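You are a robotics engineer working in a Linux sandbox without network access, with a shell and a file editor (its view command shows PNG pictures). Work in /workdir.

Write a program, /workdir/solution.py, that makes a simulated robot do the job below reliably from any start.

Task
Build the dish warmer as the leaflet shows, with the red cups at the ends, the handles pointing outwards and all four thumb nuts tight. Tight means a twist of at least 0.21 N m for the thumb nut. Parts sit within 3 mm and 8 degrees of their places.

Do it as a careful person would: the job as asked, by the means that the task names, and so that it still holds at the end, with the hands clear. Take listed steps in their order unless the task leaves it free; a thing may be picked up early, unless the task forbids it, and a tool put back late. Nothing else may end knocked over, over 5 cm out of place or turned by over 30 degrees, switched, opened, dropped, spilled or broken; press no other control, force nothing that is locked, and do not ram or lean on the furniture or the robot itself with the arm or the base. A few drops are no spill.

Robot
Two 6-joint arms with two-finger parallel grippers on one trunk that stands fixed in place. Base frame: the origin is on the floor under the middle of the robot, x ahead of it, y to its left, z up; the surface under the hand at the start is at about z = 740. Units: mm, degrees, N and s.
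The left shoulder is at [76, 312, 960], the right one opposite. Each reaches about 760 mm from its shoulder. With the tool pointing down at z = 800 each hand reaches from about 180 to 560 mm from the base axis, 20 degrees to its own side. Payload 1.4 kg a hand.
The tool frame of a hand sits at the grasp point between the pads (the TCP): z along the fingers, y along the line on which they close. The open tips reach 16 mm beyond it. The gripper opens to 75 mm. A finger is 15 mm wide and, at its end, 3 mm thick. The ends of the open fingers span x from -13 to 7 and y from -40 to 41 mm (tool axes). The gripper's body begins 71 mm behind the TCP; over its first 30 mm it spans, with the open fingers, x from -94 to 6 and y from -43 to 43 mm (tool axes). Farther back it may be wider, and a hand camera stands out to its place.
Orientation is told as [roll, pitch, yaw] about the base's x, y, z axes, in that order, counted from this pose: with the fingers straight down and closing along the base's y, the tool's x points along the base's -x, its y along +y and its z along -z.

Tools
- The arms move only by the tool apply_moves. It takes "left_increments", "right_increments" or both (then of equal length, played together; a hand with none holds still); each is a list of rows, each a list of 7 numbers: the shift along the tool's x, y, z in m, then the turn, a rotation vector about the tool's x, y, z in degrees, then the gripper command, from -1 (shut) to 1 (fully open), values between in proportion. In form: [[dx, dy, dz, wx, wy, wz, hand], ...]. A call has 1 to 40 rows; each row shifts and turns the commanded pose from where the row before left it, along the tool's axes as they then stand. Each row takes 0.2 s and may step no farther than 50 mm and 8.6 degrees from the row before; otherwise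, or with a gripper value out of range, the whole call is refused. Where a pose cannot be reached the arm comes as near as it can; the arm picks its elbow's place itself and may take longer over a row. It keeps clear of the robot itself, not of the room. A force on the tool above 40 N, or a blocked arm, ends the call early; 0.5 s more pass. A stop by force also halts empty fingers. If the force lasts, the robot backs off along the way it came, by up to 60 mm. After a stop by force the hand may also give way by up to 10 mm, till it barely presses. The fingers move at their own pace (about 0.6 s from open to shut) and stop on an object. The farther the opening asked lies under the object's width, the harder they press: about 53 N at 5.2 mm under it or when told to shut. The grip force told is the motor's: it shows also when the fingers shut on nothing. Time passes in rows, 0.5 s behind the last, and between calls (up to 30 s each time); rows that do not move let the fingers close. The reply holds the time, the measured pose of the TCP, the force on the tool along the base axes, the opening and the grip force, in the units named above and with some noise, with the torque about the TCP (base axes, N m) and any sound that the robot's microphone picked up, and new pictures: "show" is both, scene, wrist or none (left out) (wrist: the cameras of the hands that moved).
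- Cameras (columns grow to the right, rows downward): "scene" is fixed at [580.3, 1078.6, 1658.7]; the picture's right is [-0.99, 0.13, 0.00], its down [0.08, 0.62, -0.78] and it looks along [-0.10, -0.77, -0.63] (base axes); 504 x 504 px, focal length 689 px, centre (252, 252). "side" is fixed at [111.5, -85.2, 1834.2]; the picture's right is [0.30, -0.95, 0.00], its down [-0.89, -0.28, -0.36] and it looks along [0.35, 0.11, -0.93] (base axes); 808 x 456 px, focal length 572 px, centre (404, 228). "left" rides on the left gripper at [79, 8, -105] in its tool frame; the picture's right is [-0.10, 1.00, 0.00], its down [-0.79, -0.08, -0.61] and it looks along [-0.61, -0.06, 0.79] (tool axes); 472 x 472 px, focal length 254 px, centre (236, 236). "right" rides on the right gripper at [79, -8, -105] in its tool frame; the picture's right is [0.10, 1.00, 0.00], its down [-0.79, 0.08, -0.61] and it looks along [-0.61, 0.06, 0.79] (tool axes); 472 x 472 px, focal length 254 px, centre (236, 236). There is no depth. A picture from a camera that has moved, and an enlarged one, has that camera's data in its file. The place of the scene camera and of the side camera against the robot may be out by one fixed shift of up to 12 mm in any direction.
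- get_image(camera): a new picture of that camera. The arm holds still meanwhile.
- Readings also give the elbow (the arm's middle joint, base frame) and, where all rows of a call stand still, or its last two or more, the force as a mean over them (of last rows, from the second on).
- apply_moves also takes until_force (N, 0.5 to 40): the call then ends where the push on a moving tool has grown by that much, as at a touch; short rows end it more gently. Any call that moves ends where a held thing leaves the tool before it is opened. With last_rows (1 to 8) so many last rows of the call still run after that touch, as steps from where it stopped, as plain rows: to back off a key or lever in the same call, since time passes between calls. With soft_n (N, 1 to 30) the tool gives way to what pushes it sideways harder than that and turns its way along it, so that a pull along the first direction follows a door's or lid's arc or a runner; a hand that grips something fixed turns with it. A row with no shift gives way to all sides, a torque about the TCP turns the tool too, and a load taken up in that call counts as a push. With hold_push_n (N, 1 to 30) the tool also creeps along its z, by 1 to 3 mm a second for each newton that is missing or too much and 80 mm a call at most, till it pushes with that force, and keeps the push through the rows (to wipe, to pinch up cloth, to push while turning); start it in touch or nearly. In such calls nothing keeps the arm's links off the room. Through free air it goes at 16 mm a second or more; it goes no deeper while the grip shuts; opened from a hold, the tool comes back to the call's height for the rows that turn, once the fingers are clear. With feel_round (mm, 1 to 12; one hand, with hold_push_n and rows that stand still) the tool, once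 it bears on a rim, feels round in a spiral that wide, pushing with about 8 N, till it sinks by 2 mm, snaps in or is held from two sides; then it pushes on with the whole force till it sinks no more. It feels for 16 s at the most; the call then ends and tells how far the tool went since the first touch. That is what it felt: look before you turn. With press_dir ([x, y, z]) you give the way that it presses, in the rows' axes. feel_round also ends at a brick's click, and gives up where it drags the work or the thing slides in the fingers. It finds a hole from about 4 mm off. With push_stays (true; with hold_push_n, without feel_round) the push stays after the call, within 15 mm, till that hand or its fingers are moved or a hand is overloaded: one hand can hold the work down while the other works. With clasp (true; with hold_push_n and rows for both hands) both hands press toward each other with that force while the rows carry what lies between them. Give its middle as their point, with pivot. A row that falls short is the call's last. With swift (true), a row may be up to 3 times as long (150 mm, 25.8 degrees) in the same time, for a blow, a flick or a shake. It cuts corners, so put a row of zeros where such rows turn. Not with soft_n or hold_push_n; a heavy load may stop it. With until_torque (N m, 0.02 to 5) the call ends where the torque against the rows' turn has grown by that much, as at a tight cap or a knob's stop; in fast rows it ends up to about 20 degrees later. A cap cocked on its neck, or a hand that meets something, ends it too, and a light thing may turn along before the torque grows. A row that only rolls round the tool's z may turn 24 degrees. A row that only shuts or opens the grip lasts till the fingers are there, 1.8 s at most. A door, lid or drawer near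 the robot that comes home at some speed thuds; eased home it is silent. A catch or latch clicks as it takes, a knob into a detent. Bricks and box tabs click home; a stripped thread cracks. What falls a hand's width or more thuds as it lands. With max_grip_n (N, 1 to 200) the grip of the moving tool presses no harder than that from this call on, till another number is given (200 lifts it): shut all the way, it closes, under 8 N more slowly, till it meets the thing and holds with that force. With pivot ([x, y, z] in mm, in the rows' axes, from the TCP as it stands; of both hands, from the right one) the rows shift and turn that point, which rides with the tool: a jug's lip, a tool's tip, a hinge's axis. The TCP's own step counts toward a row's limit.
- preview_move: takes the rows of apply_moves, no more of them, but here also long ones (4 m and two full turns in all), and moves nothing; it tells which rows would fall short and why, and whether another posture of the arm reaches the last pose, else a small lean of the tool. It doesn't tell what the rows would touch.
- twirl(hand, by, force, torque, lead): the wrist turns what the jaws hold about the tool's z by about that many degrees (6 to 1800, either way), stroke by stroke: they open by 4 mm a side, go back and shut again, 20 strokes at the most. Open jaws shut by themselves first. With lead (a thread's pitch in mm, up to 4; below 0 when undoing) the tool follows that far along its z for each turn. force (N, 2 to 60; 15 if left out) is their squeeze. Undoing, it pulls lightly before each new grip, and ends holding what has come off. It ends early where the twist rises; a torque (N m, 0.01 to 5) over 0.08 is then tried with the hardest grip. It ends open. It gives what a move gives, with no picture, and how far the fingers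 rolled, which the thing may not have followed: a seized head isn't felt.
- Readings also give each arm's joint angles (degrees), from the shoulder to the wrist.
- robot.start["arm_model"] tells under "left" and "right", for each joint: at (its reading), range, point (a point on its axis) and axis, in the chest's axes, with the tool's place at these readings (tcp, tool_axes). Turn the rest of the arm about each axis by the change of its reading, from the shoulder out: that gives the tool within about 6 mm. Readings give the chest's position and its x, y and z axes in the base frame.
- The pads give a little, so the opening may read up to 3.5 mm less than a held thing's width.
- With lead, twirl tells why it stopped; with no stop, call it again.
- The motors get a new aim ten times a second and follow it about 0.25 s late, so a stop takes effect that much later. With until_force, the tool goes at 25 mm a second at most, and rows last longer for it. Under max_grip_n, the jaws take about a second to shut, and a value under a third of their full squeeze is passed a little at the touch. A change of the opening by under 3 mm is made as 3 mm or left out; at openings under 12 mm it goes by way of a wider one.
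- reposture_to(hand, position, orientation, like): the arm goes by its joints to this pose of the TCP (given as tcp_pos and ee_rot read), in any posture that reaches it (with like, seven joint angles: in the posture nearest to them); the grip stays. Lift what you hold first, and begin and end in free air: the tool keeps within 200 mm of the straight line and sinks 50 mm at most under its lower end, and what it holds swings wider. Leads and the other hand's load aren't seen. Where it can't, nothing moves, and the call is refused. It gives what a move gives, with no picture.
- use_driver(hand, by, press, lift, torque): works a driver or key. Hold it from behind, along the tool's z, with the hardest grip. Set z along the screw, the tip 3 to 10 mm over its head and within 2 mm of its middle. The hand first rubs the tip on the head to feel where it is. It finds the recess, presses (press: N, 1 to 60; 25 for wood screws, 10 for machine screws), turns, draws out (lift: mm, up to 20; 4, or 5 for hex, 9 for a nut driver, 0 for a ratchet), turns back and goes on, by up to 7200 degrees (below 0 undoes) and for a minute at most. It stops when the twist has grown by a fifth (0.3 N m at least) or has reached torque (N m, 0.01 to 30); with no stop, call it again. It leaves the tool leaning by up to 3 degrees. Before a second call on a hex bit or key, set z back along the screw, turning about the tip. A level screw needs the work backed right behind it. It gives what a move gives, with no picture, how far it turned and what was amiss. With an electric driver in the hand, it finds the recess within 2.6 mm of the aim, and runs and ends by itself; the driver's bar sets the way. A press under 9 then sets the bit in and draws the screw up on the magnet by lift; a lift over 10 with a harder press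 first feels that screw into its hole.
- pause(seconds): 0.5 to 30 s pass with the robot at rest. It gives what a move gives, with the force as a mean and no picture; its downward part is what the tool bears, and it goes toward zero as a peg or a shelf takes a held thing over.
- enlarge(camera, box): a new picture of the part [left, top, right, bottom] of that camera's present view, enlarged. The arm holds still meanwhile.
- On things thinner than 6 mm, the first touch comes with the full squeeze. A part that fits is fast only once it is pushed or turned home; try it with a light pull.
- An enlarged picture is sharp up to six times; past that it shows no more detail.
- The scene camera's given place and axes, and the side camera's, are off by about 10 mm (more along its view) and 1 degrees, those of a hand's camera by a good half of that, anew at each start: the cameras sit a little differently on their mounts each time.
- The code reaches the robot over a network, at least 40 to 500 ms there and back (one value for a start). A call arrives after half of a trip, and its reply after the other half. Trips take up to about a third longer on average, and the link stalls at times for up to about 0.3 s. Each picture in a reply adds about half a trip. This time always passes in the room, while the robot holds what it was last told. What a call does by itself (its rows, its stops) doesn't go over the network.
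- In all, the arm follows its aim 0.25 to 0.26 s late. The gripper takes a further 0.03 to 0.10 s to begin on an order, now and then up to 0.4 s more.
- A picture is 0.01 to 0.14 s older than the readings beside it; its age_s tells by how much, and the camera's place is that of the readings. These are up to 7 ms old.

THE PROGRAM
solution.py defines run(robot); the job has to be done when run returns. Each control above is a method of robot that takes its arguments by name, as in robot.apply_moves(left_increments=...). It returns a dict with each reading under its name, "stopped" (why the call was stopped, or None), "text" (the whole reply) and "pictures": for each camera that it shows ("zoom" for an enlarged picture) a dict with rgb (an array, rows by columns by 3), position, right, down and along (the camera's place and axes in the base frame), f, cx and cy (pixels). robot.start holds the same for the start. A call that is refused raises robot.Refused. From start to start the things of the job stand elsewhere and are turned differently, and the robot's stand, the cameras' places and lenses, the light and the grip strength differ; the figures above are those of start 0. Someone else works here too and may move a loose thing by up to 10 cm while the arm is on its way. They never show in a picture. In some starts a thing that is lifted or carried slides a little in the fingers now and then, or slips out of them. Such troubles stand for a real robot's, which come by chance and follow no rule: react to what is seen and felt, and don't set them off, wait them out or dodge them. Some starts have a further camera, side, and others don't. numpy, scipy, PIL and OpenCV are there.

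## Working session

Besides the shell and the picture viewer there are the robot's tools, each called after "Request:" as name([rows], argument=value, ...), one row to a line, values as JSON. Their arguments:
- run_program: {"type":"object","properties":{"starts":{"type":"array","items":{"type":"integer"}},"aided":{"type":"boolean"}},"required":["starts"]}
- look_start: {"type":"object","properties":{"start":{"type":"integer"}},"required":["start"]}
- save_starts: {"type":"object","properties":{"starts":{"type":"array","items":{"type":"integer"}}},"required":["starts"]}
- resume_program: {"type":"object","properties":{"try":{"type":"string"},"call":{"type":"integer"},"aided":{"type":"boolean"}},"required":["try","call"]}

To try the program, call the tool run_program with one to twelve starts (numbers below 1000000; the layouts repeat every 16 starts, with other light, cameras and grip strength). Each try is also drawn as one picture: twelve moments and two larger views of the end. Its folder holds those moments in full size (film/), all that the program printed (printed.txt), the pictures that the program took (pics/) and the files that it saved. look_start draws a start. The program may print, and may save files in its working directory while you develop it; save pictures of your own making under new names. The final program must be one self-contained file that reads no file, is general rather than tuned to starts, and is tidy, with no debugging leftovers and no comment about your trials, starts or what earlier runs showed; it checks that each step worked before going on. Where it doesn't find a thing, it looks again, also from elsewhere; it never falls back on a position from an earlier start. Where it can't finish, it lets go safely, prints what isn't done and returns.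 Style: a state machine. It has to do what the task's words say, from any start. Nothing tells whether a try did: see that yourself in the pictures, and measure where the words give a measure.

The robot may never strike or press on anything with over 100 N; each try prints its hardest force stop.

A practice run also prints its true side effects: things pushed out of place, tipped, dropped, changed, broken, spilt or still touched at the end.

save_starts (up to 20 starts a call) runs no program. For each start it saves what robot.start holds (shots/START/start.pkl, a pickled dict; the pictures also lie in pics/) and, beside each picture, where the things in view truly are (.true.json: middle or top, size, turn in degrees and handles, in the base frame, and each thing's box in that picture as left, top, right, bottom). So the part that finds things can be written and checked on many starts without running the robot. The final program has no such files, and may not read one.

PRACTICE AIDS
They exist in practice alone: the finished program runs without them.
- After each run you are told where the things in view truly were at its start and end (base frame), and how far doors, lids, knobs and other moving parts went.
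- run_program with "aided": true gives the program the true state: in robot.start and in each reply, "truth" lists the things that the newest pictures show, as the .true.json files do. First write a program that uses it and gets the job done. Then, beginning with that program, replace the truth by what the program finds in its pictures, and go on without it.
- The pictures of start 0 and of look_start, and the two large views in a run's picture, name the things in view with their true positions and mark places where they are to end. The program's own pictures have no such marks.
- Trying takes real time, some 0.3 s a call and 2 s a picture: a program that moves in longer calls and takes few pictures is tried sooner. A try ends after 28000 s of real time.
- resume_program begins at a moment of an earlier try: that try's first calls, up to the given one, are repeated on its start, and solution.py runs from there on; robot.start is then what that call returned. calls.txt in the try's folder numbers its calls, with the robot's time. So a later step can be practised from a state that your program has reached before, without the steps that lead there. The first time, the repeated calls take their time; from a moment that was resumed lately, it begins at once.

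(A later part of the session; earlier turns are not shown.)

Request:
run_program(starts=[37,38,39,40,42,43])

```text
start 37: the program ran to its end; ended at 1997 s after 970 calls; force stops 0; side effects: none; picture: runs/036_start37/film.png
truly, at the start (base frame, mm): warmer base middle [452.0, 79.0, 792.0], turned -3.0 degrees; top grid middle [703.0, 0.0, 746.0], turned -90.0 degrees; candle cup middle [514.0, 370.0, 758.0], turned -90.0 degrees; tea light middle [586.0, 440.0, 756.0], turned -90.0 degrees; candle cup middle [514.0, 440.0, 758.0], turned -90.0 degrees; tea light middle [586.0, 370.0, 756.0], turned -90.0 degrees; candle cup middle [514.0, 230.0, 758.0], turned -90.0 degrees; tea light middle [586.0, 300.0, 756.0], turned -90.0 degrees; candle cup middle [514.0, 300.0, 758.0], turned -90.0 degrees; tea light middle [586.0, 230.0, 756.0], turned -90.0 degrees; china pillar middle [668.0, 519.0, 749.0], turned -6.0 degrees; china pillar middle [636.0, 382.0, 775.0], turned -51.0 degrees; china pillar middle [661.0, 322.0, 775.0], turned 100.0 degrees; china pillar middle [636.0, 183.0, 767.0], turned 160.0 degrees; wooden handle middle [594.0, -235.0, 756.0], turned -86.0 degrees; wooden handle middle [679.0, -368.0, 755.0], turned -28.0 degrees
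truly, at the end (base frame, mm): warmer base middle [348.0, 4.0, 792.0], turned 92.0 degrees; top grid middle [348.0, 4.0, 815.0], turned -88.0 degrees; candle cup middle [340.0, -87.0, 764.0], turned 42.0 degrees; tea light middle [332.0, 92.0, 774.0], turned -59.0 degrees; candle cup middle [338.0, -26.0, 764.0], turned -167.0 degrees; tea light middle [338.0, -27.0, 774.0], turned -155.0 degrees; candle cup middle [336.0, 33.0, 764.0], turned 70.0 degrees; tea light middle [339.0, -87.0, 774.0], turned -155.0 degrees; candle cup middle [333.0, 93.0, 764.0], turned -10.0 degrees; tea light middle [336.0, 34.0, 774.0], turned -175.0 degrees; china pillar middle [389.0, 150.0, 781.0], turned -113.0 degrees; china pillar middle [308.0, -142.0, 781.0], turned -135.0 degrees; china pillar middle [298.0, 148.0, 781.0], turned 142.0 degrees; china pillar middle [398.0, -139.0, 781.0], turned 133.0 degrees; wooden handle middle [344.0, 168.0, 829.0], turned 92.0 degrees; wooden handle middle [354.0, -161.0, 829.0], turned -88.0 degrees
The dish warmer is built, and its four nuts are tight.

start 38: the program ran to its end; ended at 879 s after 516 calls; force stops 9, the hardest at 40 N; side effects: none; picture: runs/036_start38/film.png
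truly, at the start (base frame, mm): warmer base middle [478.0, -53.0, 792.0], turned -91.0 degrees; top grid middle [643.0, -57.0, 746.0], turned -93.0 degrees; candle cup middle [377.0, 237.0, 750.0], turned -60.0 degrees; tea light middle [504.0, 392.0, 756.0], turned 102.0 degrees; candle cup middle [429.0, 433.0, 756.0], turned 134.0 degrees; tea light middle [536.0, 320.0, 756.0], turned -90.0 degrees; candle cup middle [449.0, 189.0, 758.0], turned 1.0 degrees; tea light middle [536.0, 250.0, 756.0], turned -90.0 degrees; candle cup middle [464.0, 250.0, 758.0], turned -90.0 degrees; tea light middle [536.0, 180.0, 756.0], turned -90.0 degrees; china pillar middle [556.0, 458.0, 749.0], turned 23.0 degrees; china pillar middle [657.0, 324.0, 749.0], turned -89.0 degrees; china pillar middle [574.0, 105.0, 749.0], turned -4.0 degrees; china pillar middle [645.0, 227.0, 767.0], turned -2.0 degrees; wooden handle middle [556.0, -286.0, 756.0], turned -93.0 degrees; wooden handle middle [550.0, -379.0, 756.0], turned -93.0 degrees
truly, at the end (base frame, mm): warmer base middle [335.0, -9.0, 792.0], turned -92.0 degrees; top grid middle [572.0, -34.0, 746.0], turned -87.0 degrees; candle cup middle [350.0, 81.0, 764.0], turned -170.0 degrees; tea light middle [350.0, 81.0, 774.0], turned 62.0 degrees; candle cup middle [349.0, 20.0, 764.0], turned 55.0 degrees; tea light middle [349.0, 20.0, 774.0], turned 30.0 degrees; candle cup middle [347.0, -40.0, 764.0], turned 145.0 degrees; tea light middle [347.0, -40.0, 774.0], turned 24.0 degrees; candle cup middle [344.0, -100.0, 764.0], turned -129.0 degrees; tea light middle [345.0, -101.0, 774.0], turned 70.0 degrees; china pillar middle [296.0, 138.0, 781.0], turned -50.0 degrees; china pillar middle [374.0, -156.0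, 781.0], turned 70.0 degrees; china pillar middle [285.0, -152.0, 781.0], turned 152.0 degrees; china pillar middle [386.0, 134.0, 781.0], turned -87.0 degrees; wooden handle middle [556.0, -286.0, 756.0], turned -93.0 degrees; wooden handle middle [550.0, -379.0, 756.0], turned -93.0 degrees
Not done: grid, handle, handle, thumb nut, thumb nut, thumb nut, thumb nut

start 39: the program ran to its end; ended at 137 s after 83 calls; force stops 0; side effects: none; picture: runs/036_start39/film.png
truly, at the start (base frame, mm): warmer base middle [497.0, -152.0, 792.0], turned -89.0 degrees; top grid middle [653.0, -150.0, 746.0], turned -90.0 degrees; candle cup middle [371.0, 207.0, 750.0], turned -34.0 degrees; tea light middle [536.0, 290.0, 756.0], turned -90.0 degrees; candle cup middle [455.0, 337.0, 755.0], turned -174.0 degrees; tea light middle [473.0, 273.0, 756.0], turned 89.0 degrees; candle cup middle [387.0, 102.0, 750.0], turned 171.0 degrees; tea light middle [536.0, 150.0, 756.0], turned -90.0 degrees; candle cup middle [459.0, 132.0, 758.0], turned -33.0 degrees; tea light middle [543.0, 83.0, 756.0], turned 152.0 degrees; china pillar middle [579.0, 260.0, 775.0], turned 172.0 degrees; china pillar middle [516.0, 202.0, 775.0], turned 109.0 degrees; china pillar middle [654.0, 195.0, 767.0], turned 45.0 degrees; china pillar middle [643.0, 115.0, 767.0], turned 26.0 degrees; wooden handle middle [558.0, -385.0, 756.0], turned -90.0 degrees; wooden handle middle [633.0, -530.0, 755.0], turned 16.0 degrees
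truly, at the end (base frame, mm): warmer base middle [497.0, -152.0, 792.0], turned -89.0 degrees; top grid middle [653.0, -150.0, 746.0], turned -90.0 degrees; candle cup middle [371.0, 207.0, 750.0], turned -34.0 degrees; tea light middle [536.0, 290.0, 756.0], turned -90.0 degrees; candle cup middle [455.0, 337.0, 755.0], turned -174.0 degrees; tea light middle [473.0, 273.0, 756.0], turned 89.0 degrees; candle cup middle [387.0, 102.0, 750.0], turned 171.0 degrees; tea light middle [536.0, 150.0, 756.0], turned -90.0 degrees; candle cup middle [459.0, 132.0, 758.0], turned -33.0 degrees; tea light middle [543.0, 83.0, 756.0], turned 152.0 degrees; china pillar middle [579.0, 260.0, 775.0], turned 172.0 degrees; china pillar middle [516.0, 202.0, 775.0], turned 109.0 degrees; china pillar middle [654.0, 195.0, 767.0], turned 45.0 degrees; china pillar middle [643.0, 115.0, 767.0], turned 26.0 degrees; wooden handle middle [558.0, -385.0, 756.0], turned -90.0 degrees; wooden handle middle [633.0, -530.0, 755.0], turned 16.0 degrees
Not done: red cup, blue cup, blue cup, red cup, tea light, tea light, tea light, tea light, snuffer, pillar, pillar, pillar, pillar, grid, handle, handle, thumb nut, thumb nut, thumb nut, thumb nut

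start 40: the program ran to its end; ended at 1181 s after 700 calls; force stops 2, the hardest at 40 N; side effects: none; picture: runs/036_start40/film.png
truly, at the start (base frame, mm): warmer base middle [477.0, -139.0, 792.0], turned -90.0 degrees; top grid middle [643.0, -166.0, 746.0], turned -85.0 degrees; candle cup middle [389.0, 219.0, 750.0], turned 175.0 degrees; tea light middle [536.0, 290.0, 756.0], turned -90.0 degrees; candle cup middle [464.0, 290.0, 758.0], turned -90.0 degrees; tea light middle [536.0, 220.0, 756.0], turned -90.0 degrees; candle cup middle [464.0, 80.0, 758.0], turned -90.0 degrees; tea light middle [536.0, 150.0, 756.0], turned -90.0 degrees; candle cup middle [387.0, 129.0, 750.0], turned -137.0 degrees; tea light middle [536.0, 80.0, 756.0], turned -90.0 degrees; china pillar middle [593.0, 290.0, 775.0], turned -90.0 degrees; china pillar middle [582.0, 255.0, 775.0], turned 87.0 degrees; china pillar middle [601.0, 198.0, 775.0], turned 157.0 degrees; china pillar middle [667.0, 72.0, 749.0], turned 94.0 degrees; wooden handle middle [561.0, -389.0, 756.0], turned -87.0 degrees; wooden handle middle [566.0, -481.0, 756.0], turned -87.0 degrees
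truly, at the end (base frame, mm): warmer base middle [328.0, 2.0, 793.0], turned -89.0 degrees; top grid middle [643.0, -166.0, 746.0], turned -85.0 degrees; candle cup middle [344.0, -88.0, 765.0], turned -122.0 degrees; tea light middle [344.0, -89.0, 775.0], turned -165.0 degrees; candle cup middle [342.0, -28.0, 765.0], turned 21.0 degrees; tea light middle [342.0, -28.0, 775.0], turned -136.0 degrees; candle cup middle [340.0, 33.0, 765.0], turned 79.0 degrees; tea light middle [340.0, 93.0, 775.0], turned -107.0 degrees; candle cup middle [340.0, 93.0, 765.0], turned -13.0 degrees; tea light middle [339.0, 33.0, 775.0], turned 44.0 degrees; china pillar middle [603.0, 340.0, 776.0], turned -105.0 degrees; china pillar middle [584.0, 309.0, 776.0], turned 72.0 degrees; china pillar middle [588.0, 249.0, 776.0], turned 142.0 degrees; china pillar middle [667.0, 72.0, 749.0], turned 94.0 degrees; wooden handle middle [561.0, -389.0, 756.0], turned -87.0 degrees; wooden handle middle [566.0, -481.0, 756.0], turned -87.0 degrees
Not done: snuffer, pillar, pillar, pillar, pillar, grid, handle, handle, thumb nut, thumb nut, thumb nut, thumb nut

start 42: the program ran to its end; ended at 1967 s after 917 calls; force stops 0; side effects: none; picture: runs/036_start42/film.png
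truly, at the start (base frame, mm): warmer base middle [497.0, -1.0, 792.0], turned -91.0 degrees; top grid middle [651.0, -14.0, 746.0], turned -94.0 degrees; candle cup middle [348.0, 285.0, 750.0], turned 8.0 degrees; tea light middle [536.0, 440.0, 756.0], turned -90.0 degrees; candle cup middle [458.0, 408.0, 758.0], turned 91.0 degrees; tea light middle [563.0, 373.0, 756.0], turned -84.0 degrees; candle cup middle [420.0, 212.0, 755.0], turned 172.0 degrees; tea light middle [536.0, 300.0, 756.0], turned -90.0 degrees; candle cup middle [464.0, 300.0, 758.0], turned -90.0 degrees; tea light middle [536.0, 230.0, 756.0], turned -90.0 degrees; china pillar middle [611.0, 416.0, 775.0], turned 119.0 degrees; china pillar middle [661.0, 365.0, 749.0], turned 88.0 degrees; china pillar middle [614.0, 301.0, 775.0], turned 84.0 degrees; china pillar middle [669.0, 227.0, 749.0], turned -84.0 degrees; wooden handle middle [542.0, -235.0, 756.0], turned 87.0 degrees; wooden handle middle [558.0, -329.0, 756.0], turned -90.0 degrees
truly, at the end (base frame, mm): warmer base middle [356.0, 1.0, 792.0], turned -90.0 degrees; top grid middle [355.0, 1.0, 815.0], turned -90.0 degrees; candle cup middle [367.0, -89.0, 764.0], turned 54.0 degrees; tea light middle [369.0, -29.0, 774.0], turned -142.0 degrees; candle cup middle [369.0, 32.0, 764.0], turned -146.0 degrees; tea light middle [366.0, -89.0, 774.0], turned -155.0 degrees; candle cup middle [369.0, -29.0, 764.0], turned 35.0 degrees; tea light middle [369.0, 90.0, 774.0], turned 46.0 degrees; candle cup middle [369.0, 91.0, 764.0], turned 58.0 degrees; tea light middle [368.0, 32.0, 774.0], turned -113.0 degrees; china pillar middle [312.0, 147.0, 781.0], turned -6.0 degrees; china pillar middle [400.0, -144.0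, 781.0], turned 179.0 degrees; china pillar middle [403.0, 146.0, 781.0], turned 119.0 degrees; china pillar middle [310.0, -144.0, 781.0], turned -22.0 degrees; wooden handle middle [357.0, 166.0, 829.0], turned 89.0 degrees; wooden handle middle [354.0, -163.0, 829.0], turned -91.0 degrees
The dish warmer is built, and its four nuts are tight.

start 43: the program ran to its end; ended at 549 s after 313 calls; force stops 0; side effects: none; picture: runs/036_start43/film.png
truly, at the start (base frame, mm): warmer base middle [504.0, -53.0, 792.0], turned -90.0 degrees; top grid middle [654.0, -60.0, 746.0], turned -92.0 degrees; candle cup middle [369.0, 316.0, 750.0], turned -130.0 degrees; tea light middle [573.0, 379.0, 756.0], turned 32.0 degrees; candle cup middle [469.0, 434.0, 756.0], turned -172.0 degrees; tea light middle [536.0, 320.0, 756.0], turned -90.0 degrees; candle cup middle [489.0, 181.0, 758.0], turned -90.0 degrees; tea light middle [536.0, 250.0, 756.0], turned -90.0 degrees; candle cup middle [391.0, 196.0, 750.0], turned -21.0 degrees; tea light middle [643.0, 206.0, 748.0], turned -98.0 degrees; china pillar middle [662.0, 394.0, 749.0], turned -90.0 degrees; china pillar middle [593.0, 320.0, 775.0], turned -90.0 degrees; china pillar middle [595.0, 115.0, 749.0], turned -29.0 degrees; china pillar middle [568.0, 199.0, 775.0], turned 92.0 degrees; wooden handle middle [549.0, -273.0, 756.0], turned 96.0 degrees; wooden handle middle [552.0, -377.0, 756.0], turned -89.0 degrees
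truly, at the end (base frame, mm): warmer base middle [349.0, -8.0, 792.0], turned -89.0 degrees; top grid middle [654.0, -60.0, 746.0], turned -92.0 degrees; candle cup middle [359.0, 83.0, 764.0], turned 122.0 degrees; tea light middle [362.0, -36.0, 774.0], turned -23.0 degrees; candle cup middle [361.0, 22.0, 764.0], turned 124.0 degrees; tea light middle [361.0, 22.0, 774.0], turned -153.0 degrees; candle cup middle [362.0, -37.0, 764.0], turned -119.0 degrees; tea light middle [359.0, 84.0, 774.0], turned 54.0 degrees; candle cup middle [362.0, -97.0, 764.0], turned -18.0 degrees; tea light middle [362.0, -97.0, 774.0], turned -130.0 degrees; china pillar middle [662.0, 394.0, 749.0], turned -90.0 degrees; china pillar middle [592.0, 322.0, 775.0], turned -91.0 degrees; china pillar middle [595.0, 115.0, 749.0], turned -29.0 degrees; china pillar middle [565.0, 202.0, 775.0], turned 91.0 degrees; wooden handle middle [549.0, -273.0, 756.0], turned 96.0 degrees; wooden handle middle [552.0, -377.0, 756.0], turned -89.0 degrees
Not done: snuffer, pillar, pillar, pillar, pillar, grid, handle, handle, thumb nut, thumb nut, thumb nut, thumb nut
```

```bash
cd /workdir; for s in 37 38 39 40 42 43; do echo "#### $s"; grep -E "SETBACK|CRASH|plan |haul|grid risk|searched" runs/036_start$s/log.txt | cut -c1-130 | grep -B1 -A1 -E "SETBACK|CRASH|searched" | head -60; done
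```

```text
#### 37
  plan blue cup left 0.06 direct [528. 227. 751.] lean 0/0 put [342.  30. 782.]
SETBACK the blue cup is not where it was
  searched blue cup [(np.float64(0.64), array([521., 239., 753.]), 1)]
  searched blue cup [(np.float64(0.72), array([520., 237., 754.]), 1)]
  plan blue cup left 0.02 direct [520. 237. 758.] lean 0/0 put [342.  30. 778.]
  plan red cup left 0.06 direct [530. 298. 750.] lean 0/0 put [341.  91. 782.]
SETBACK the red cup is not where it was
  searched red cup [(np.float64(0.65), array([523., 309., 753.]), 1)]
  searched red cup [(np.float64(0.7), array([523., 307., 754.]), 1)]
  plan red cup left 0.04 direct [523. 307. 758.] lean 22/22 put [339.  89. 778.]
#### 38
  plan pillar left 0.17 direct [535. 474. 750.] lean 38/53 put [292. 152. 796.]
SETBACK the pillar does not sit right
  searched pillar [(np.float64(0.62), array([290., 152., 776.]), 3)]
  searched pillar [(np.float64(0.66), array([290., 148., 778.]), 3)]
  plan pillar left 0.12 direct [290. 148. 778.] lean 8/7 put [284. 144. 812.]
  plan pillar left inf direct [568. 116. 750.] lean 90/0 put [ 375. -147.  817.]
SETBACK the pillar cannot be reached
  searched pillar []
  searched pillar []
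  searched pillar [(np.float64(0.68), array([641., 338., 754.]), 90)]
  plan pillar left 0.18 direct [641. 338. 750.] lean 38/52 put [ 380. -139.  804.]
SETBACK the pillar does not sit right
  searched pillar []
  searched pillar []
  searched pillar [(np.float64(0.57), array([ 683., -129.,  769.]), 94)]
  searched pillar [(np.float64(0.57), array([ 683., -129.,  769.]), 94)]
  plan pillar right 0.03 direct [ 375. -148.  777.] lean 23/23 put [ 375. -154.  798.]
--
  grid risk 0.90
SETBACK stopped in row 5 (left hand): the force on the tool passed its limit at 40 N (the readings are from after the stop); the c
  grid risk 0.90
SETBACK stopped in row 6 (left hand): the force on the tool passed its limit at 40 N (the readings are from after the stop); the c
  grid risk 0.90
SETBACK stopped in row 6 (left hand): the force on the tool passed its limit at 40 N (the readings are from after the stop); the c
  grid risk 0.90
SETBACK stopped in row 6 (left hand): the force on the tool passed its limit at 40 N (the readings are from after the stop); the c
SETBACK stopped in row 8 (left hand): the force on the tool passed its limit at 40 N (the readings are from after the stop); the c
  grid risk 0.90
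SETBACK stopped in row 6 (left hand): the force on the tool passed its limit at 40 N (the readings are from after the stop); the c
  grid risk 0.90
SETBACK stopped in row 6 (left hand): the force on the tool passed its limit at 40 N (the readings are from after the stop); the c
  grid risk 0.90
SETBACK stopped in row 7 (left hand): the force on the tool passed its limit at 40 N (the readings are from after the stop); the c
SETBACK stopped in row 4 (left hand): the force on the tool passed its limit at 40 N (the readings are from after the stop); the c
#### 39
SETBACK the base cannot be moved
SETBACK the base cannot be moved
SETBACK the base cannot be moved
SETBACK the base cannot be moved
SETBACK the base cannot be moved
SETBACK the base cannot be moved
SETBACK the base cannot be moved
SETBACK the base cannot be moved
SETBACK the base cannot be moved
#### 40
SETBACK an arm has not got where it was sent
  haul 0.13 [350.   0. 740.] -90.00 height 8.00
SETBACK no red cup is in sight
  searched red cup [(np.float64(0.65), array([374., 191., 750.]), 1), (np.float64(0.55), array([373., 171., 771.]), 3)]
  searched red cup [(np.float64(0.7), array([375., 189., 751.]), 2)]
  plan red cup left 0.02 direct [375. 189. 750.] lean 0/0 put [359.  94. 778.]
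SETBACK no blue cup is in sight
  searched blue cup []
  searched blue cup []
  searched blue cup [(np.float64(0.71), array([450., 168., 755.]), 1), (np.float64(0.63), array([503., 375., 754.]), 2)]
  plan blue cup left 0.01 direct [450. 168. 750.] lean 0/0 put [363.  33. 778.]
SETBACK no blue cup is in sight
  searched blue cup [(np.float64(0.6), array([337.,  57., 769.]), 6)]
  searched blue cup [(np.float64(0.63), array([334.,  56., 768.]), 3)]
  searched blue cup [(np.float64(0.59), array([699., -45., 835.]), 3)]
  searched blue cup [(np.float64(0.59), array([699., -45., 835.]), 3)]
  plan blue cup left 0.02 direct [506. 370. 758.] lean 0/0 put [363. -28. 778.]
--
  plan snuffer right 0.21 direct [ 608. -583.  760.] lean 38/37 put [304.  -8. 775.]
SETBACK the snuffer is not where it was
  searched snuffer [(np.float64(0.57), array([ 590., -577.,  763.]), 4)]
  searched snuffer [(np.float64(0.59), array([ 576., -569.,  760.]), 3)]
  searched snuffer []
  searched snuffer []
  plan snuffer right 0.41 direct [ 607. -582.  760.] lean 38/37 put [309.  -8. 777.]
SETBACK the snuffer is not where it was
  searched snuffer [(np.float64(0.7), array([ 580., -568.,  762.]), 3)]
  searched snuffer []
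  searched snuffer []
  searched snuffer []
  plan snuffer right 0.58 relay [ 606. -581.  761.] lean 38/38 put [ 476. -261.  760.]
SETBACK the snuffer is not where it was
  searched snuffer [(np.float64(0.58), array([ 593., -579.,  761.]), 5)]
  searched snuffer [(np.float64(0.57), array([ 578., -572.,  761.]), 2)]
  searched snuffer []
  searched snuffer []
  plan snuffer right 0.74 relay [ 608. -582.  760.] lean 38/38 put [ 476. -156.  760.]
SETBACK the snuffer is not where it was
  searched snuffer [(np.float64(0.62), array([ 584., -581.,  756.]), 4)]
  searched snuffer []
  searched snuffer []
  searched snuffer []
  plan snuffer right 0.77 relay [ 607. -581.  761.] lean 45/45 put [480. -83. 759.]
SETBACK the snuffer is not where it was
  searched snuffer [(np.float64(0.68), array([ 576., -570.,  766.]), 2)]
  searched snuffer []
  searched snuffer [(np.float64(0.53), array([ 575., -571.,  770.]), 2)]
  searched snuffer []
  plan snuffer right 0.95 relay [ 608. -582.  760.] lean 38/38 put [ 478. -248.  760.]
SETBACK the snuffer is not where it was
  searched snuffer []
  searched snuffer [(np.float64(0.54), array([ 572., -571.,  765.]), 2)]
  searched snuffer [(np.float64(0.56), array([ 574., -580.,  750.]), 8)]
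  searched snuffer [(np.float64(0.6), array([ 573., -582.,  751.]), 7)]
  plan snuffer right 0.99 relay [ 606. -582.  761.] lean 38/38 put [463.  68. 760.]
SETBACK the snuffer is not where it was
  searched snuffer [(np.float64(0.55), array([ 591., -580.,  754.]), 85)]
  searched snuffer [(np.float64(0.71), array([ 580., -570.,  769.]), 3)]
  plan snuffer right 0.35 direct [ 580. -570.  769.] lean 22/23 put [305.   2. 776.]
SETBACK an arm has not got where it was sent
#### 42
  plan pillar left 0.25 direct [660. 224. 750.] lean 45/45 put [ 310. -144.  817.]
SETBACK the pillar does not sit right
  searched pillar [(np.float64(0.73), array([ 306., -131.,  783.]), 0)]
  searched pillar [(np.float64(0.78), array([ 305., -131.,  782.]), 0)]
  plan pillar left 0.05 direct [ 305. -131.  782.] lean 22/23 put [ 298. -144.  798.]
#### 43
  plan snuffer left inf direct [ 594. -525.  752.] lean 90/0 put [305. -19. 779.]
SETBACK the snuffer cannot be reached
  searched snuffer [(np.float64(0.72), array([ 597., -524.,  754.]), 89)]
  searched snuffer [(np.float64(0.75), array([ 598., -526.,  754.]), 89)]
  plan snuffer left inf direct [ 598. -526.  752.] lean 90/0 put [305. -19. 779.]
SETBACK the snuffer cannot be reached
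  searched snuffer [(np.float64(0.74), array([ 598., -526.,  756.]), 88)]
  searched snuffer [(np.float64(0.79), array([ 598., -525.,  755.]), 89)]
  plan snuffer left inf direct [ 598. -525.  752.] lean 90/0 put [305. -19. 779.]
SETBACK the snuffer cannot be reached
  searched snuffer [(np.float64(0.72), array([ 598., -527.,  753.]), 89)]
  searched snuffer [(np.float64(0.78), array([ 598., -527.,  754.]), 89)]
  plan snuffer left inf direct [ 598. -527.  752.] lean 90/0 put [305. -19. 779.]
SETBACK the snuffer cannot be reached
  searched snuffer [(np.float64(0.74), array([ 597., -527.,  755.]), 88)]
  searched snuffer [(np.float64(0.82), array([ 597., -526.,  754.]), 88)]
  plan snuffer left inf direct [ 597. -526.  752.] lean 90/0 put [305. -19. 779.]
SETBACK the snuffer cannot be reached
  searched snuffer [(np.float64(0.69), array([ 597., -527.,  753.]), 89)]
  searched snuffer [(np.float64(0.76), array([ 597., -527.,  753.]), 89)]
  plan snuffer left inf direct [ 597. -527.  752.] lean 90/0 put [305. -19. 779.]
SETBACK the snuffer cannot be reached
  searched snuffer [(np.float64(0.76), array([ 597., -528.,  756.]), 87)]
  searched snuffer [(np.float64(0.81), array([ 599., -526.,  755.]), 89)]
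  plan snuffer left inf direct [ 599. -526.  752.] lean 90/0 put [305. -19. 779.]
SETBACK the snuffer cannot be reached
  searched snuffer [(np.float64(0.71), array([ 597., -524.,  754.]), 89)]
  searched snuffer [(np.float64(0.79), array([ 599., -526.,  754.]), 89)]
  plan snuffer left inf direct [ 599. -526.  752.] lean 90/0 put [305. -19. 779.]
SETBACK the snuffer cannot be reached
  searched snuffer [(np.float64(0.7), array([ 598., -526.,  752.]), 89)]
  searched snuffer [(np.float64(0.77), array([ 598., -527.,  752.]), 89)]
  plan snuffer left inf direct [ 598. -527.  752.] lean 90/0 put [305. -19. 779.]
SETBACK the snuffer cannot be reached
```

```bash
cd /workdir && head -130 runs/036_start40/log.txt | cut -c1-200
```

```text
== CALIBRATE call 0 t 0 cpu 0.34
    left 2 free miss [ 1.7  -1.    2.3  -0.3  -0.05 -0.1 ] lead [-0.44 -1.28  1.55 -1.4  -0.59 -0.7 ] F [5.0, 1.7, 3.9] w 75.00
fingers 0.95 [ 1.11 -3.59 -0.94]
fingers 0.97 [ 1.43 -3.54 -1.67]
    right 7 free miss [-1.   -4.   -0.7  -0.47  0.19 -0.3 ] lead [ 0.32 -1.16  0.72 -0.52  0.37 -0.54] F [5.7, -2.5, 3.2] w 75.00
fingers 0.96 [-1.5   5.9  -6.58]
fingers 0.96 [-1.37  5.85 -6.85]
    left 7 free miss [ 0.9   0.5  -0.8  -0.44  0.24 -0.3 ] lead [ 0.65  0.76 -1.12 -0.68 -0.24 -1.4 ] F [-5.6, 2.9, -4.8] w 0.00
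find base [(0.71, np.float64(0.99)), (0.47, np.float64(0.93)), (0.52, np.float64(0.98)), (0.46, np.float64(0.98)), (0.52, np.float64(0.98)), (0.72, np.float64(0.99))] #0
    left 18 free miss [-1.2   0.88 -1.57  0.48 -0.07 -0.07] lead [-0.28  1.14  0.48 -1.   -1.24 -1.16] F [1.4, -0.7, 3.0] w 0.00
  sight 1 sup 0.85 seen 0.88 [12.   -0.61  6.37  0.12 -0.28  0.76]
    left 7 free miss [ 0.92 -1.98  2.9  -0.15 -0.27 -0.32] lead [ 0.19  0.87 -0.27  0.43  0.9   0.5 ] F [-5.4, 6.2, -3.2] w 0.00
  sight 1 sup 0.86 seen 0.90 [-0.72 -2.29  3.43 -0.48 -0.39  0.01]
    left 8 free miss [ 6.67  3.38 11.46 -0.27 -2.41  0.6 ] lead [ 0.25  2.33 -0.54  1.54 -1.28  0.9 ] F [-0.8, 0.2, 2.9] w 0.00
  sight 1 sup 0.84 seen 0.86 [-11.98   0.89  -5.98   0.42   1.85  -0.35]
    left 15 free miss [ 3.39 -6.57 33.59 -3.93 -2.93 -0.1 ] lead [ 0.16  1.22 -0.45  0.25  0.85  0.85] F [-7.9, 11.0, -4.1] w 0.00
SETBACK an arm has not got where it was sent
== RECOVER call 21 t 30.20 cpu 2.31
== CHOOSE call 23 t 31.70 cpu 2.31
== SHIFT call 23 t 31.70 cpu 2.32
  haul 0.13 [350.   0. 740.] -90.00 height 8.00
    left 5 free miss [ 2.62  2.89 -1.91  0.05  0.29  0.42] lead [ 0.27 -2.36  1.08 -0.95 -0.71  0.75] F [9.2, -6.5, 1.0] w 22.10
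    right 8 free miss [ 1.71  5.26 -1.31  0.37 -0.19  0.32] lead [-0.26  0.88 -0.91 -0.45 -0.56  0.53] F [-10.7, -0.3, -2.5] w 22.10
    track base sup 0.84 seen 0.89 [ 2.03 -1.15  4.27 -0.51 -0.23 -0.02] #1
    track base sup 0.77 seen 0.49 [-8.99 -3.96 -4.05 -2.18 -3.3   2.93] #2
    left 4 free miss [ 1.93  1.14  0.42  0.12 -0.03  0.35] lead [ 0.44  0.95  1.31 -1.14  0.73 -0.69] F [1.3, -0.1, 2.1] w 22.10
    right 4 free miss [ 0.83 -0.81 -2.46 -0.06  0.05 -0.02] lead [ 0.32  0.77  0.81 -0.54  0.83 -0.72] F [0.9, -0.3, 2.6] w 22.10
    left 2 touch miss [ 0.99  0.74 -0.07 -0.09  0.15  0.07] lead [ 0.43  1.05  1.01 -0.97 -0.68  0.72] F [2.0, 0.0, 2.9] w 22.10
    right 2 touch miss [ 1.33  0.09  2.14  0.01 -0.35 -0.05] lead [ 0.23  1.35  0.86 -0.75 -0.02 -0.06] F [1.1, 0.1, 2.6] w 22.10
    left 1 touch miss [ 1.51  1.78 -0.72 -0.15 -0.07  0.19] lead [ 0.54 -1.87  0.36 -0.38  0.98 -0.88] F [9.0, -5.8, -0.9] w 22.10
    right 1 touch miss [-0.22 -0.16 -0.1   0.07  0.    0.01] lead [ 0.04  1.22  0.6  -0.71  0.08  0.03] F [1.3, -0.5, 1.9] w 22.10
    gripped [7.5, 7.7] 8
    left 2 touch miss [ 0.16 -1.72 -6.1  -0.57  0.23 -0.06] lead [ 0.05 -5.88 -3.65  2.06  0.59  0.03] F [2.5, -1.4, -14.5] w 7.50
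    right 2 touch miss [-0.74 -1.04  0.09 -0.38  0.16  0.01] lead [-0.01 -5.28 -3.23  0.01 -0.09 -0.01] F [-6.9, -0.1, -17.6] w 7.70
    weight (array([ 0.05, -5.88, -3.65,  2.06,  0.59,  0.03]), array([ 0.  , -3.51, -1.9 ,  0.1 , -0.11, -0.05])) (array([-0.01, -5.28, -3.23,  0.01, -0.09, -0.01]), array([ 0.  , -3.49, -2.14, -0.48,
    left 1 touch miss [ 0.08 -0.8  -5.64 -0.51  0.3   0.04] lead [ 0.12 -5.8  -3.69  1.92  1.45  0.05] F [2.4, -2.2, -15.1] w 7.50
    right 1 touch miss [-0.74 -0.74 -0.91 -0.24  0.33 -0.03] lead [ 0.   -4.02 -2.17 -1.57 -0.82  0.73] F [-3.7, 0.3, -13.7] w 7.70
    weight (array([ 0.12, -5.8 , -3.69,  1.92,  1.45,  0.05]), array([ 0.  , -3.51, -1.9 ,  0.1 , -0.11, -0.05])) (array([ 0.  , -4.02, -2.17, -1.57, -0.82,  0.73]), array([-0.  , -3.49, -2.13, -0.47,
    left 32 touch miss [-4.94  0.83 -6.65  0.47  1.25 -0.13] lead [-0.49 -4.04 -1.48 -0.45 -0.67  0.91] F [6.2, -5.8, -14.4] w 7.50
    right 32 touch miss [-3.47  6.84 -2.91  1.35  1.68  0.43] lead [-0.03 -5.02 -0.49 -1.9   3.26  0.27] F [8.8, 4.1, -12.5] w 7.70
    weight (array([-0.49, -4.04, -1.48, -0.45, -0.67,  0.91]), array([ 0.  , -1.91, -1.56,  0.21, -0.06, -0.06])) (array([-0.03, -5.02, -0.49, -1.9 ,  3.26,  0.27]), array([ 0.  , -2.67, -1.93, -0.38,
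    left 2 touch miss [-3.8   1.35  1.03  0.65  0.71 -0.11] lead [-0.51 -0.86 -0.71 -1.93  0.63  0.85] F [-1.3, -0.4, -6.1] w 7.50
    right 2 touch miss [-2.47  5.05  5.49  1.31  1.55  0.3 ] lead [-0.23 -1.63  0.34 -3.57  3.21 -1.15] F [2.3, 3.4, -1.9] w 7.50
    weight (array([-0.51, -0.86, -0.71, -1.93,  0.63,  0.85]), array([ 0.  , -1.92, -1.56,  0.18,  0.01, -0.04])) (array([-0.23, -1.63,  0.34, -3.57,  3.21, -1.15]), array([ 0.  , -2.67, -1.92, -0.39,
    left 5 free miss [ 0.58  0.99  0.61 -0.01 -0.12 -0.1 ] lead [-0.04 -0.88 -1.11  0.67  0.03  0.5 ] F [-1.2, -1.1, -3.0] w 17.40
    right 5 free miss [ 0.49  1.38 -0.51  0.09  0.04  0.23] lead [-0.11 -1.54 -0.9   0.76  0.12  0.09] F [-0.6, -0.1, -3.1] w 17.40
    track base sup 0.82 seen 0.92 [-2.11  3.73 -2.03  0.18 -1.04  0.56] #3
== CHOOSE call 41 t 61.10 cpu 2.88
SETBACK no red cup is in sight
== RECOVER call 41 t 61.10 cpu 2.88
== CHOOSE call 43 t 62.70 cpu 2.89
== SEARCH call 43 t 62.70 cpu 2.89
    right 9 free miss [-0.2   1.5  -1.5   0.21  0.06 -0.3 ] lead [-0.35 -0.92 -1.5   0.91 -0.71 -1.21] F [1.6, -0.3, -2.3] w 17.40
    left 16 free miss [ 2.15  0.97 -0.64  0.17 -0.07 -0.11] lead [ 0.45  0.77 -0.74  0.69  0.65 -1.1 ] F [-5.8, 5.0, -1.1] w 0.00
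  searched red cup [(np.float64(0.65), array([374., 191., 750.]), 1), (np.float64(0.55), array([373., 171., 771.]), 3)]
    left 12 free miss [-0.06  0.23  1.79  0.48  0.03 -0.26] lead [-0.35 -1.09  1.23  0.18 -1.35  0.79] F [4.1, 2.1, 0.5] w 0.00
  searched red cup [(np.float64(0.7), array([375., 189., 751.]), 2)]
== CHOOSE call 48 t 73.80 cpu 3.22
  plan red cup left 0.02 direct [375. 189. 750.] lean 0/0 put [359.  94. 778.]
== PICK call 48 t 73.80 cpu 3.44
    left 10 free miss [ 1.95 -0.12 -1.28  0.06  0.23  0.16] lead [ 0.27  0.36 -0.46 -0.97  0.85  0.92] F [-4.8, 1.3, 0.4] w 60.60
    track red cup sup 0.90 seen 0.91 [ 2.02  0.53 -0.41  0.19 -0.73 -0.  ] #6
    left 5 free miss [-0.94  1.51 -0.46  0.11  0.32  0.07] lead [ 0.2   1.01  0.72 -1.03 -0.04 -0.94] F [0.2, 1.2, 2.6] w 60.60
    left 2 touch miss [-1.11  0.48 -0.41  0.11  0.53  0.17] lead [ 0.28  0.9   0.95 -1.34 -0.   -0.68] F [0.7, 1.1, 2.2] w 60.60
    gripped [45.6] 47
    left 6 free miss [ 1.16  0.07  0.72 -0.14 -0.29  0.18] lead [-0.15 -1.33 -1.12  0.9   0.08  0.9 ] F [-1.7, -0.4, -4.1] w 45.60
    track red cup sup 0.78 seen 0.87 [ 0.27  0.78 -0.19  0.62 -0.82  0.01] #7
    in hand [-0.72 -0.2  13.42] [ 0.01  0.02 -1.  ]
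== FIT call 55 t 85.30 cpu 3.73
    left 30 free miss [ 1.37  3.22 -1.77  0.74 -0.08  0.22] lead [ 0.48  0.67 -1.02 -0.85 -0.61  0.78] F [-4.1, 4.3, -0.1] w 45.60
    track red cup sup 0.86 seen 0.87 [-0.04 -0.08 -0.12  0.14 -0.26  0.01] #8
    in hand [-0.76 -0.2  13.46] [ 0.01  0.02 -1.  ]
    track base sup 0.81 seen 0.47 [ 1.19 -3.02 -0.21 -0.49 -0.94 -0.24] #9
    offset [-5.71 -0.24 28.65] tilt 2.18
    lowest 0
    left 3 free miss [0.35 0.86 0.76 0.05 0.09 0.24] lead [ 0.39  1.16  0.84 -1.06  0.89 -0.71] F [0.9, 0.4, 2.5] w 45.60
    track red cup sup 0.83 seen 0.87 [ 0.05  0.01  0.01 -0.15 -0.06  0.  ] #10
    in hand [-0.74 -0.18 13.46] [ 0.01  0.01 -1.  ]
    track base sup 0.69 seen 0.16 [ 1.19  1.76 -0.18  0.4  -0.64  0.01] #11
    offset [ 0.67 -0.5  11.23] tilt 0.79
    left 8 touch miss [ 0.35 -0.53  4.14  0.25  0.05  0.39] lead [ 0.16  1.39  1.43 -1.98  0.7  -0.33] F [0.1, -0.7, 6.2] w 45.60
    track red cup sup 0.81 seen 0.87 [ 0.34  0.37  0.58  0.38 -0.26 -0.02] #12
    in hand [-0.53 -0.14 13.27] [ 0.01  0.01 -1.  ]
    track base sup 0.62 seen 0.13 [ 0.06  0.04 -0.32 -0.01 -0.34 -0.28] #13
    offset [ 0.26  0.27 -0.58] tilt 0.46
    left 4 free miss [ 0.17  0.98  3.16 -0.31 -0.16 -0.03] lead [-0.04 -0.87 -1.39  0.6   0.13  0.58] F [-1.0, -1.1, -2.3] w 55.70
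== CHECK call 64 t 101.80 cpu 4.39
    track base sup 0.66 seen 0.22 [ 0.63  0.92  0.68 -0.09 -0.02  0.06] #14
    track red cup sup 0.94 seen 0.89 [ 0.44 -0.08 -0.58 -0.16  0.17  0.  ] #15
  checked red cup True [ 0.43 -0.08 -0.59 -0.15  0.17 -0.  ]
== CHOOSE call 65 t 101.80 cpu 4.66
== CHOOSE call 65 t 101.80 cpu 4.67
SETBACK no blue cup is in sight
== RECOVER call 65 t 101.80 cpu 4.67
    left 7 touch miss [ 0.01 -0.1   0.54 -0.18 -0.13 -0.12] lead [-0.23 -1.21 -1.28  0.88  0.05  0.68] F [-0.6, 0.2, -2.6] w 63.70
== CHOOSE call 70 t 108.20 cpu 4.68
== SEARCH call 70 t 108.20 cpu 4.68
    left 32 free miss [-0.01 -0.01 -0.98  0.29 -0.19 -0.3 ] lead [-0.32 -0.92  0.72 -0.66 -1.1  -1.16] F [3.3, 1.1, 1.6] w 0.00
  searched blue cup []
    left 10 free miss [-3.38  1.86  1.54 -0.57 -0.29  0.1 ] lead [ 0.1   0.72 -1.28 -0.59  0.94 -0.48] F [-2.7, 5.6, -1.9] w 0.00
  searched blue cup []
    left 6 free miss [ 0.03 -0.39 -1.13 -0.25  0.09  0.1 ] lead [ 0.3   1.15 -1.4   1.11  1.08  0.83] F [-3.2, 6.7, -1.8] w 0.00
  searched blue cup [(np.float64(0.71), array([450., 168., 755.]), 1), (np.float64(0.63), array([503., 375., 754.]), 2)]
== CHOOSE call 76 t 121.60 cpu 5.07
  plan blue cup left 0.01 direct [450. 168. 750.] lean 0/0 put [363.  33. 778.]
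== PICK call 76 t 121.60 cpu 5.30
    left 9 free miss [-2.47 -0.41 -1.88 -0.16  0.26 -0.05] lead [-0.29  1.31 -1.83 -0.38 -0.66  0.8 ] F [-7.0, 0.4, 0.5] w 61.00
    track blue cup sup 0.86 seen 1.00 [ 1.83 -0.58 10.1   0.24 -0.67 -0.  ] #19
    left 4 free miss [-2.07 -0.22 -0.93  0.26  0.18 -0.11] lead [ 0.06  1.3   0.32 -0.71  0.66 -0.73] F [1.1, 0.7, 3.2] w 61.00
    left 2 touch miss [-0.6   0.12 -0.87 -0.1   0.2   0.06] lead [-0.19  1.08  0.68 -0.79 -0.73  0.  ] F [0.3, 0.2, 3.0] w 61.00
    gripped [45.8] 47
    left 6 free miss [-2.33 -0.14 -0.59 -0.11 -0.16 -0.  ] lead [-0.3  -1.19 -2.3   1.47  0.07  0.86] F [-2.0, 0.1, -3.8] w 45.80
    track blue cup sup 0.79 seen 0.87 [ 0.63  0.87 -0.18  0.32 -1.    0.  ] #20
    in hand [-1.17 -0.16 13.03] [ 0.02  0.01 -1.  ]
== FIT call 83 t 132.90 cpu 5.48
    left 26 free miss [-1.58  3.42 -1.75  0.29  0.49  0.45] lead [ 0.48  1.17 -1.56 -0.87  0.17  1.  ] F [-3.9, 5.5, -0.9] w 45.80
    track blue cup sup 0.87 seen 0.87 [-0.08 -0.14 -0.12  0.14 -0.12 -0.  ] #21
    in hand [-1.24 -0.14 13.06] [ 0.02  0.01 -1.  ]
    track base sup 0.81 seen 0.37 [-1.26 -2.96 -0.1  -0.38 -0.82 -0.09] #22
    offset [-5.27 -1.04 28.45] tilt 2.19
    lowest 0
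    left 3 free miss [-0.87  0.35 -0.52 -0.03  0.1  -0.05] lead [ 0.22  1.25  0.44 -0.63  0.96 -0.82] F [1.3, -0.6, 2.3] w 45.80
    track blue cup sup 0.83 seen 0.87 [ 0.04  0.1   0.06 -0.1   0.01 -0.01] #23
    in hand [-1.19 -0.16 13.04] [ 0.02  0.01 -1.  ]
    track base sup 0.69 seen 0.16 [ 0.67  1.35  0.06  0.16 -0.44  0.09] #24
    offset [ 0.67 -1.16 10.79] tilt 0.32
    left 8 touch miss [-0.14 -0.17  4.9  -0.24  0.07  0.09] lead [ 0.07  1.88  0.81 -1.45  1.08  0.02] F [0.9, -2.0, 7.7] w 45.80
    track blue cup sup 0.86 seen 0.88 [ 0.26  0.24  0.41  0.21 -0.23 -0.01] #25
    in hand [-1.04 -0.12 12.9 ] [ 0.01  0.01 -1.  ]
    track base sup 0.69 seen 0.14 [ 0.63  0.54 -0.5   0.14 -0.03 -0.03] #26
```

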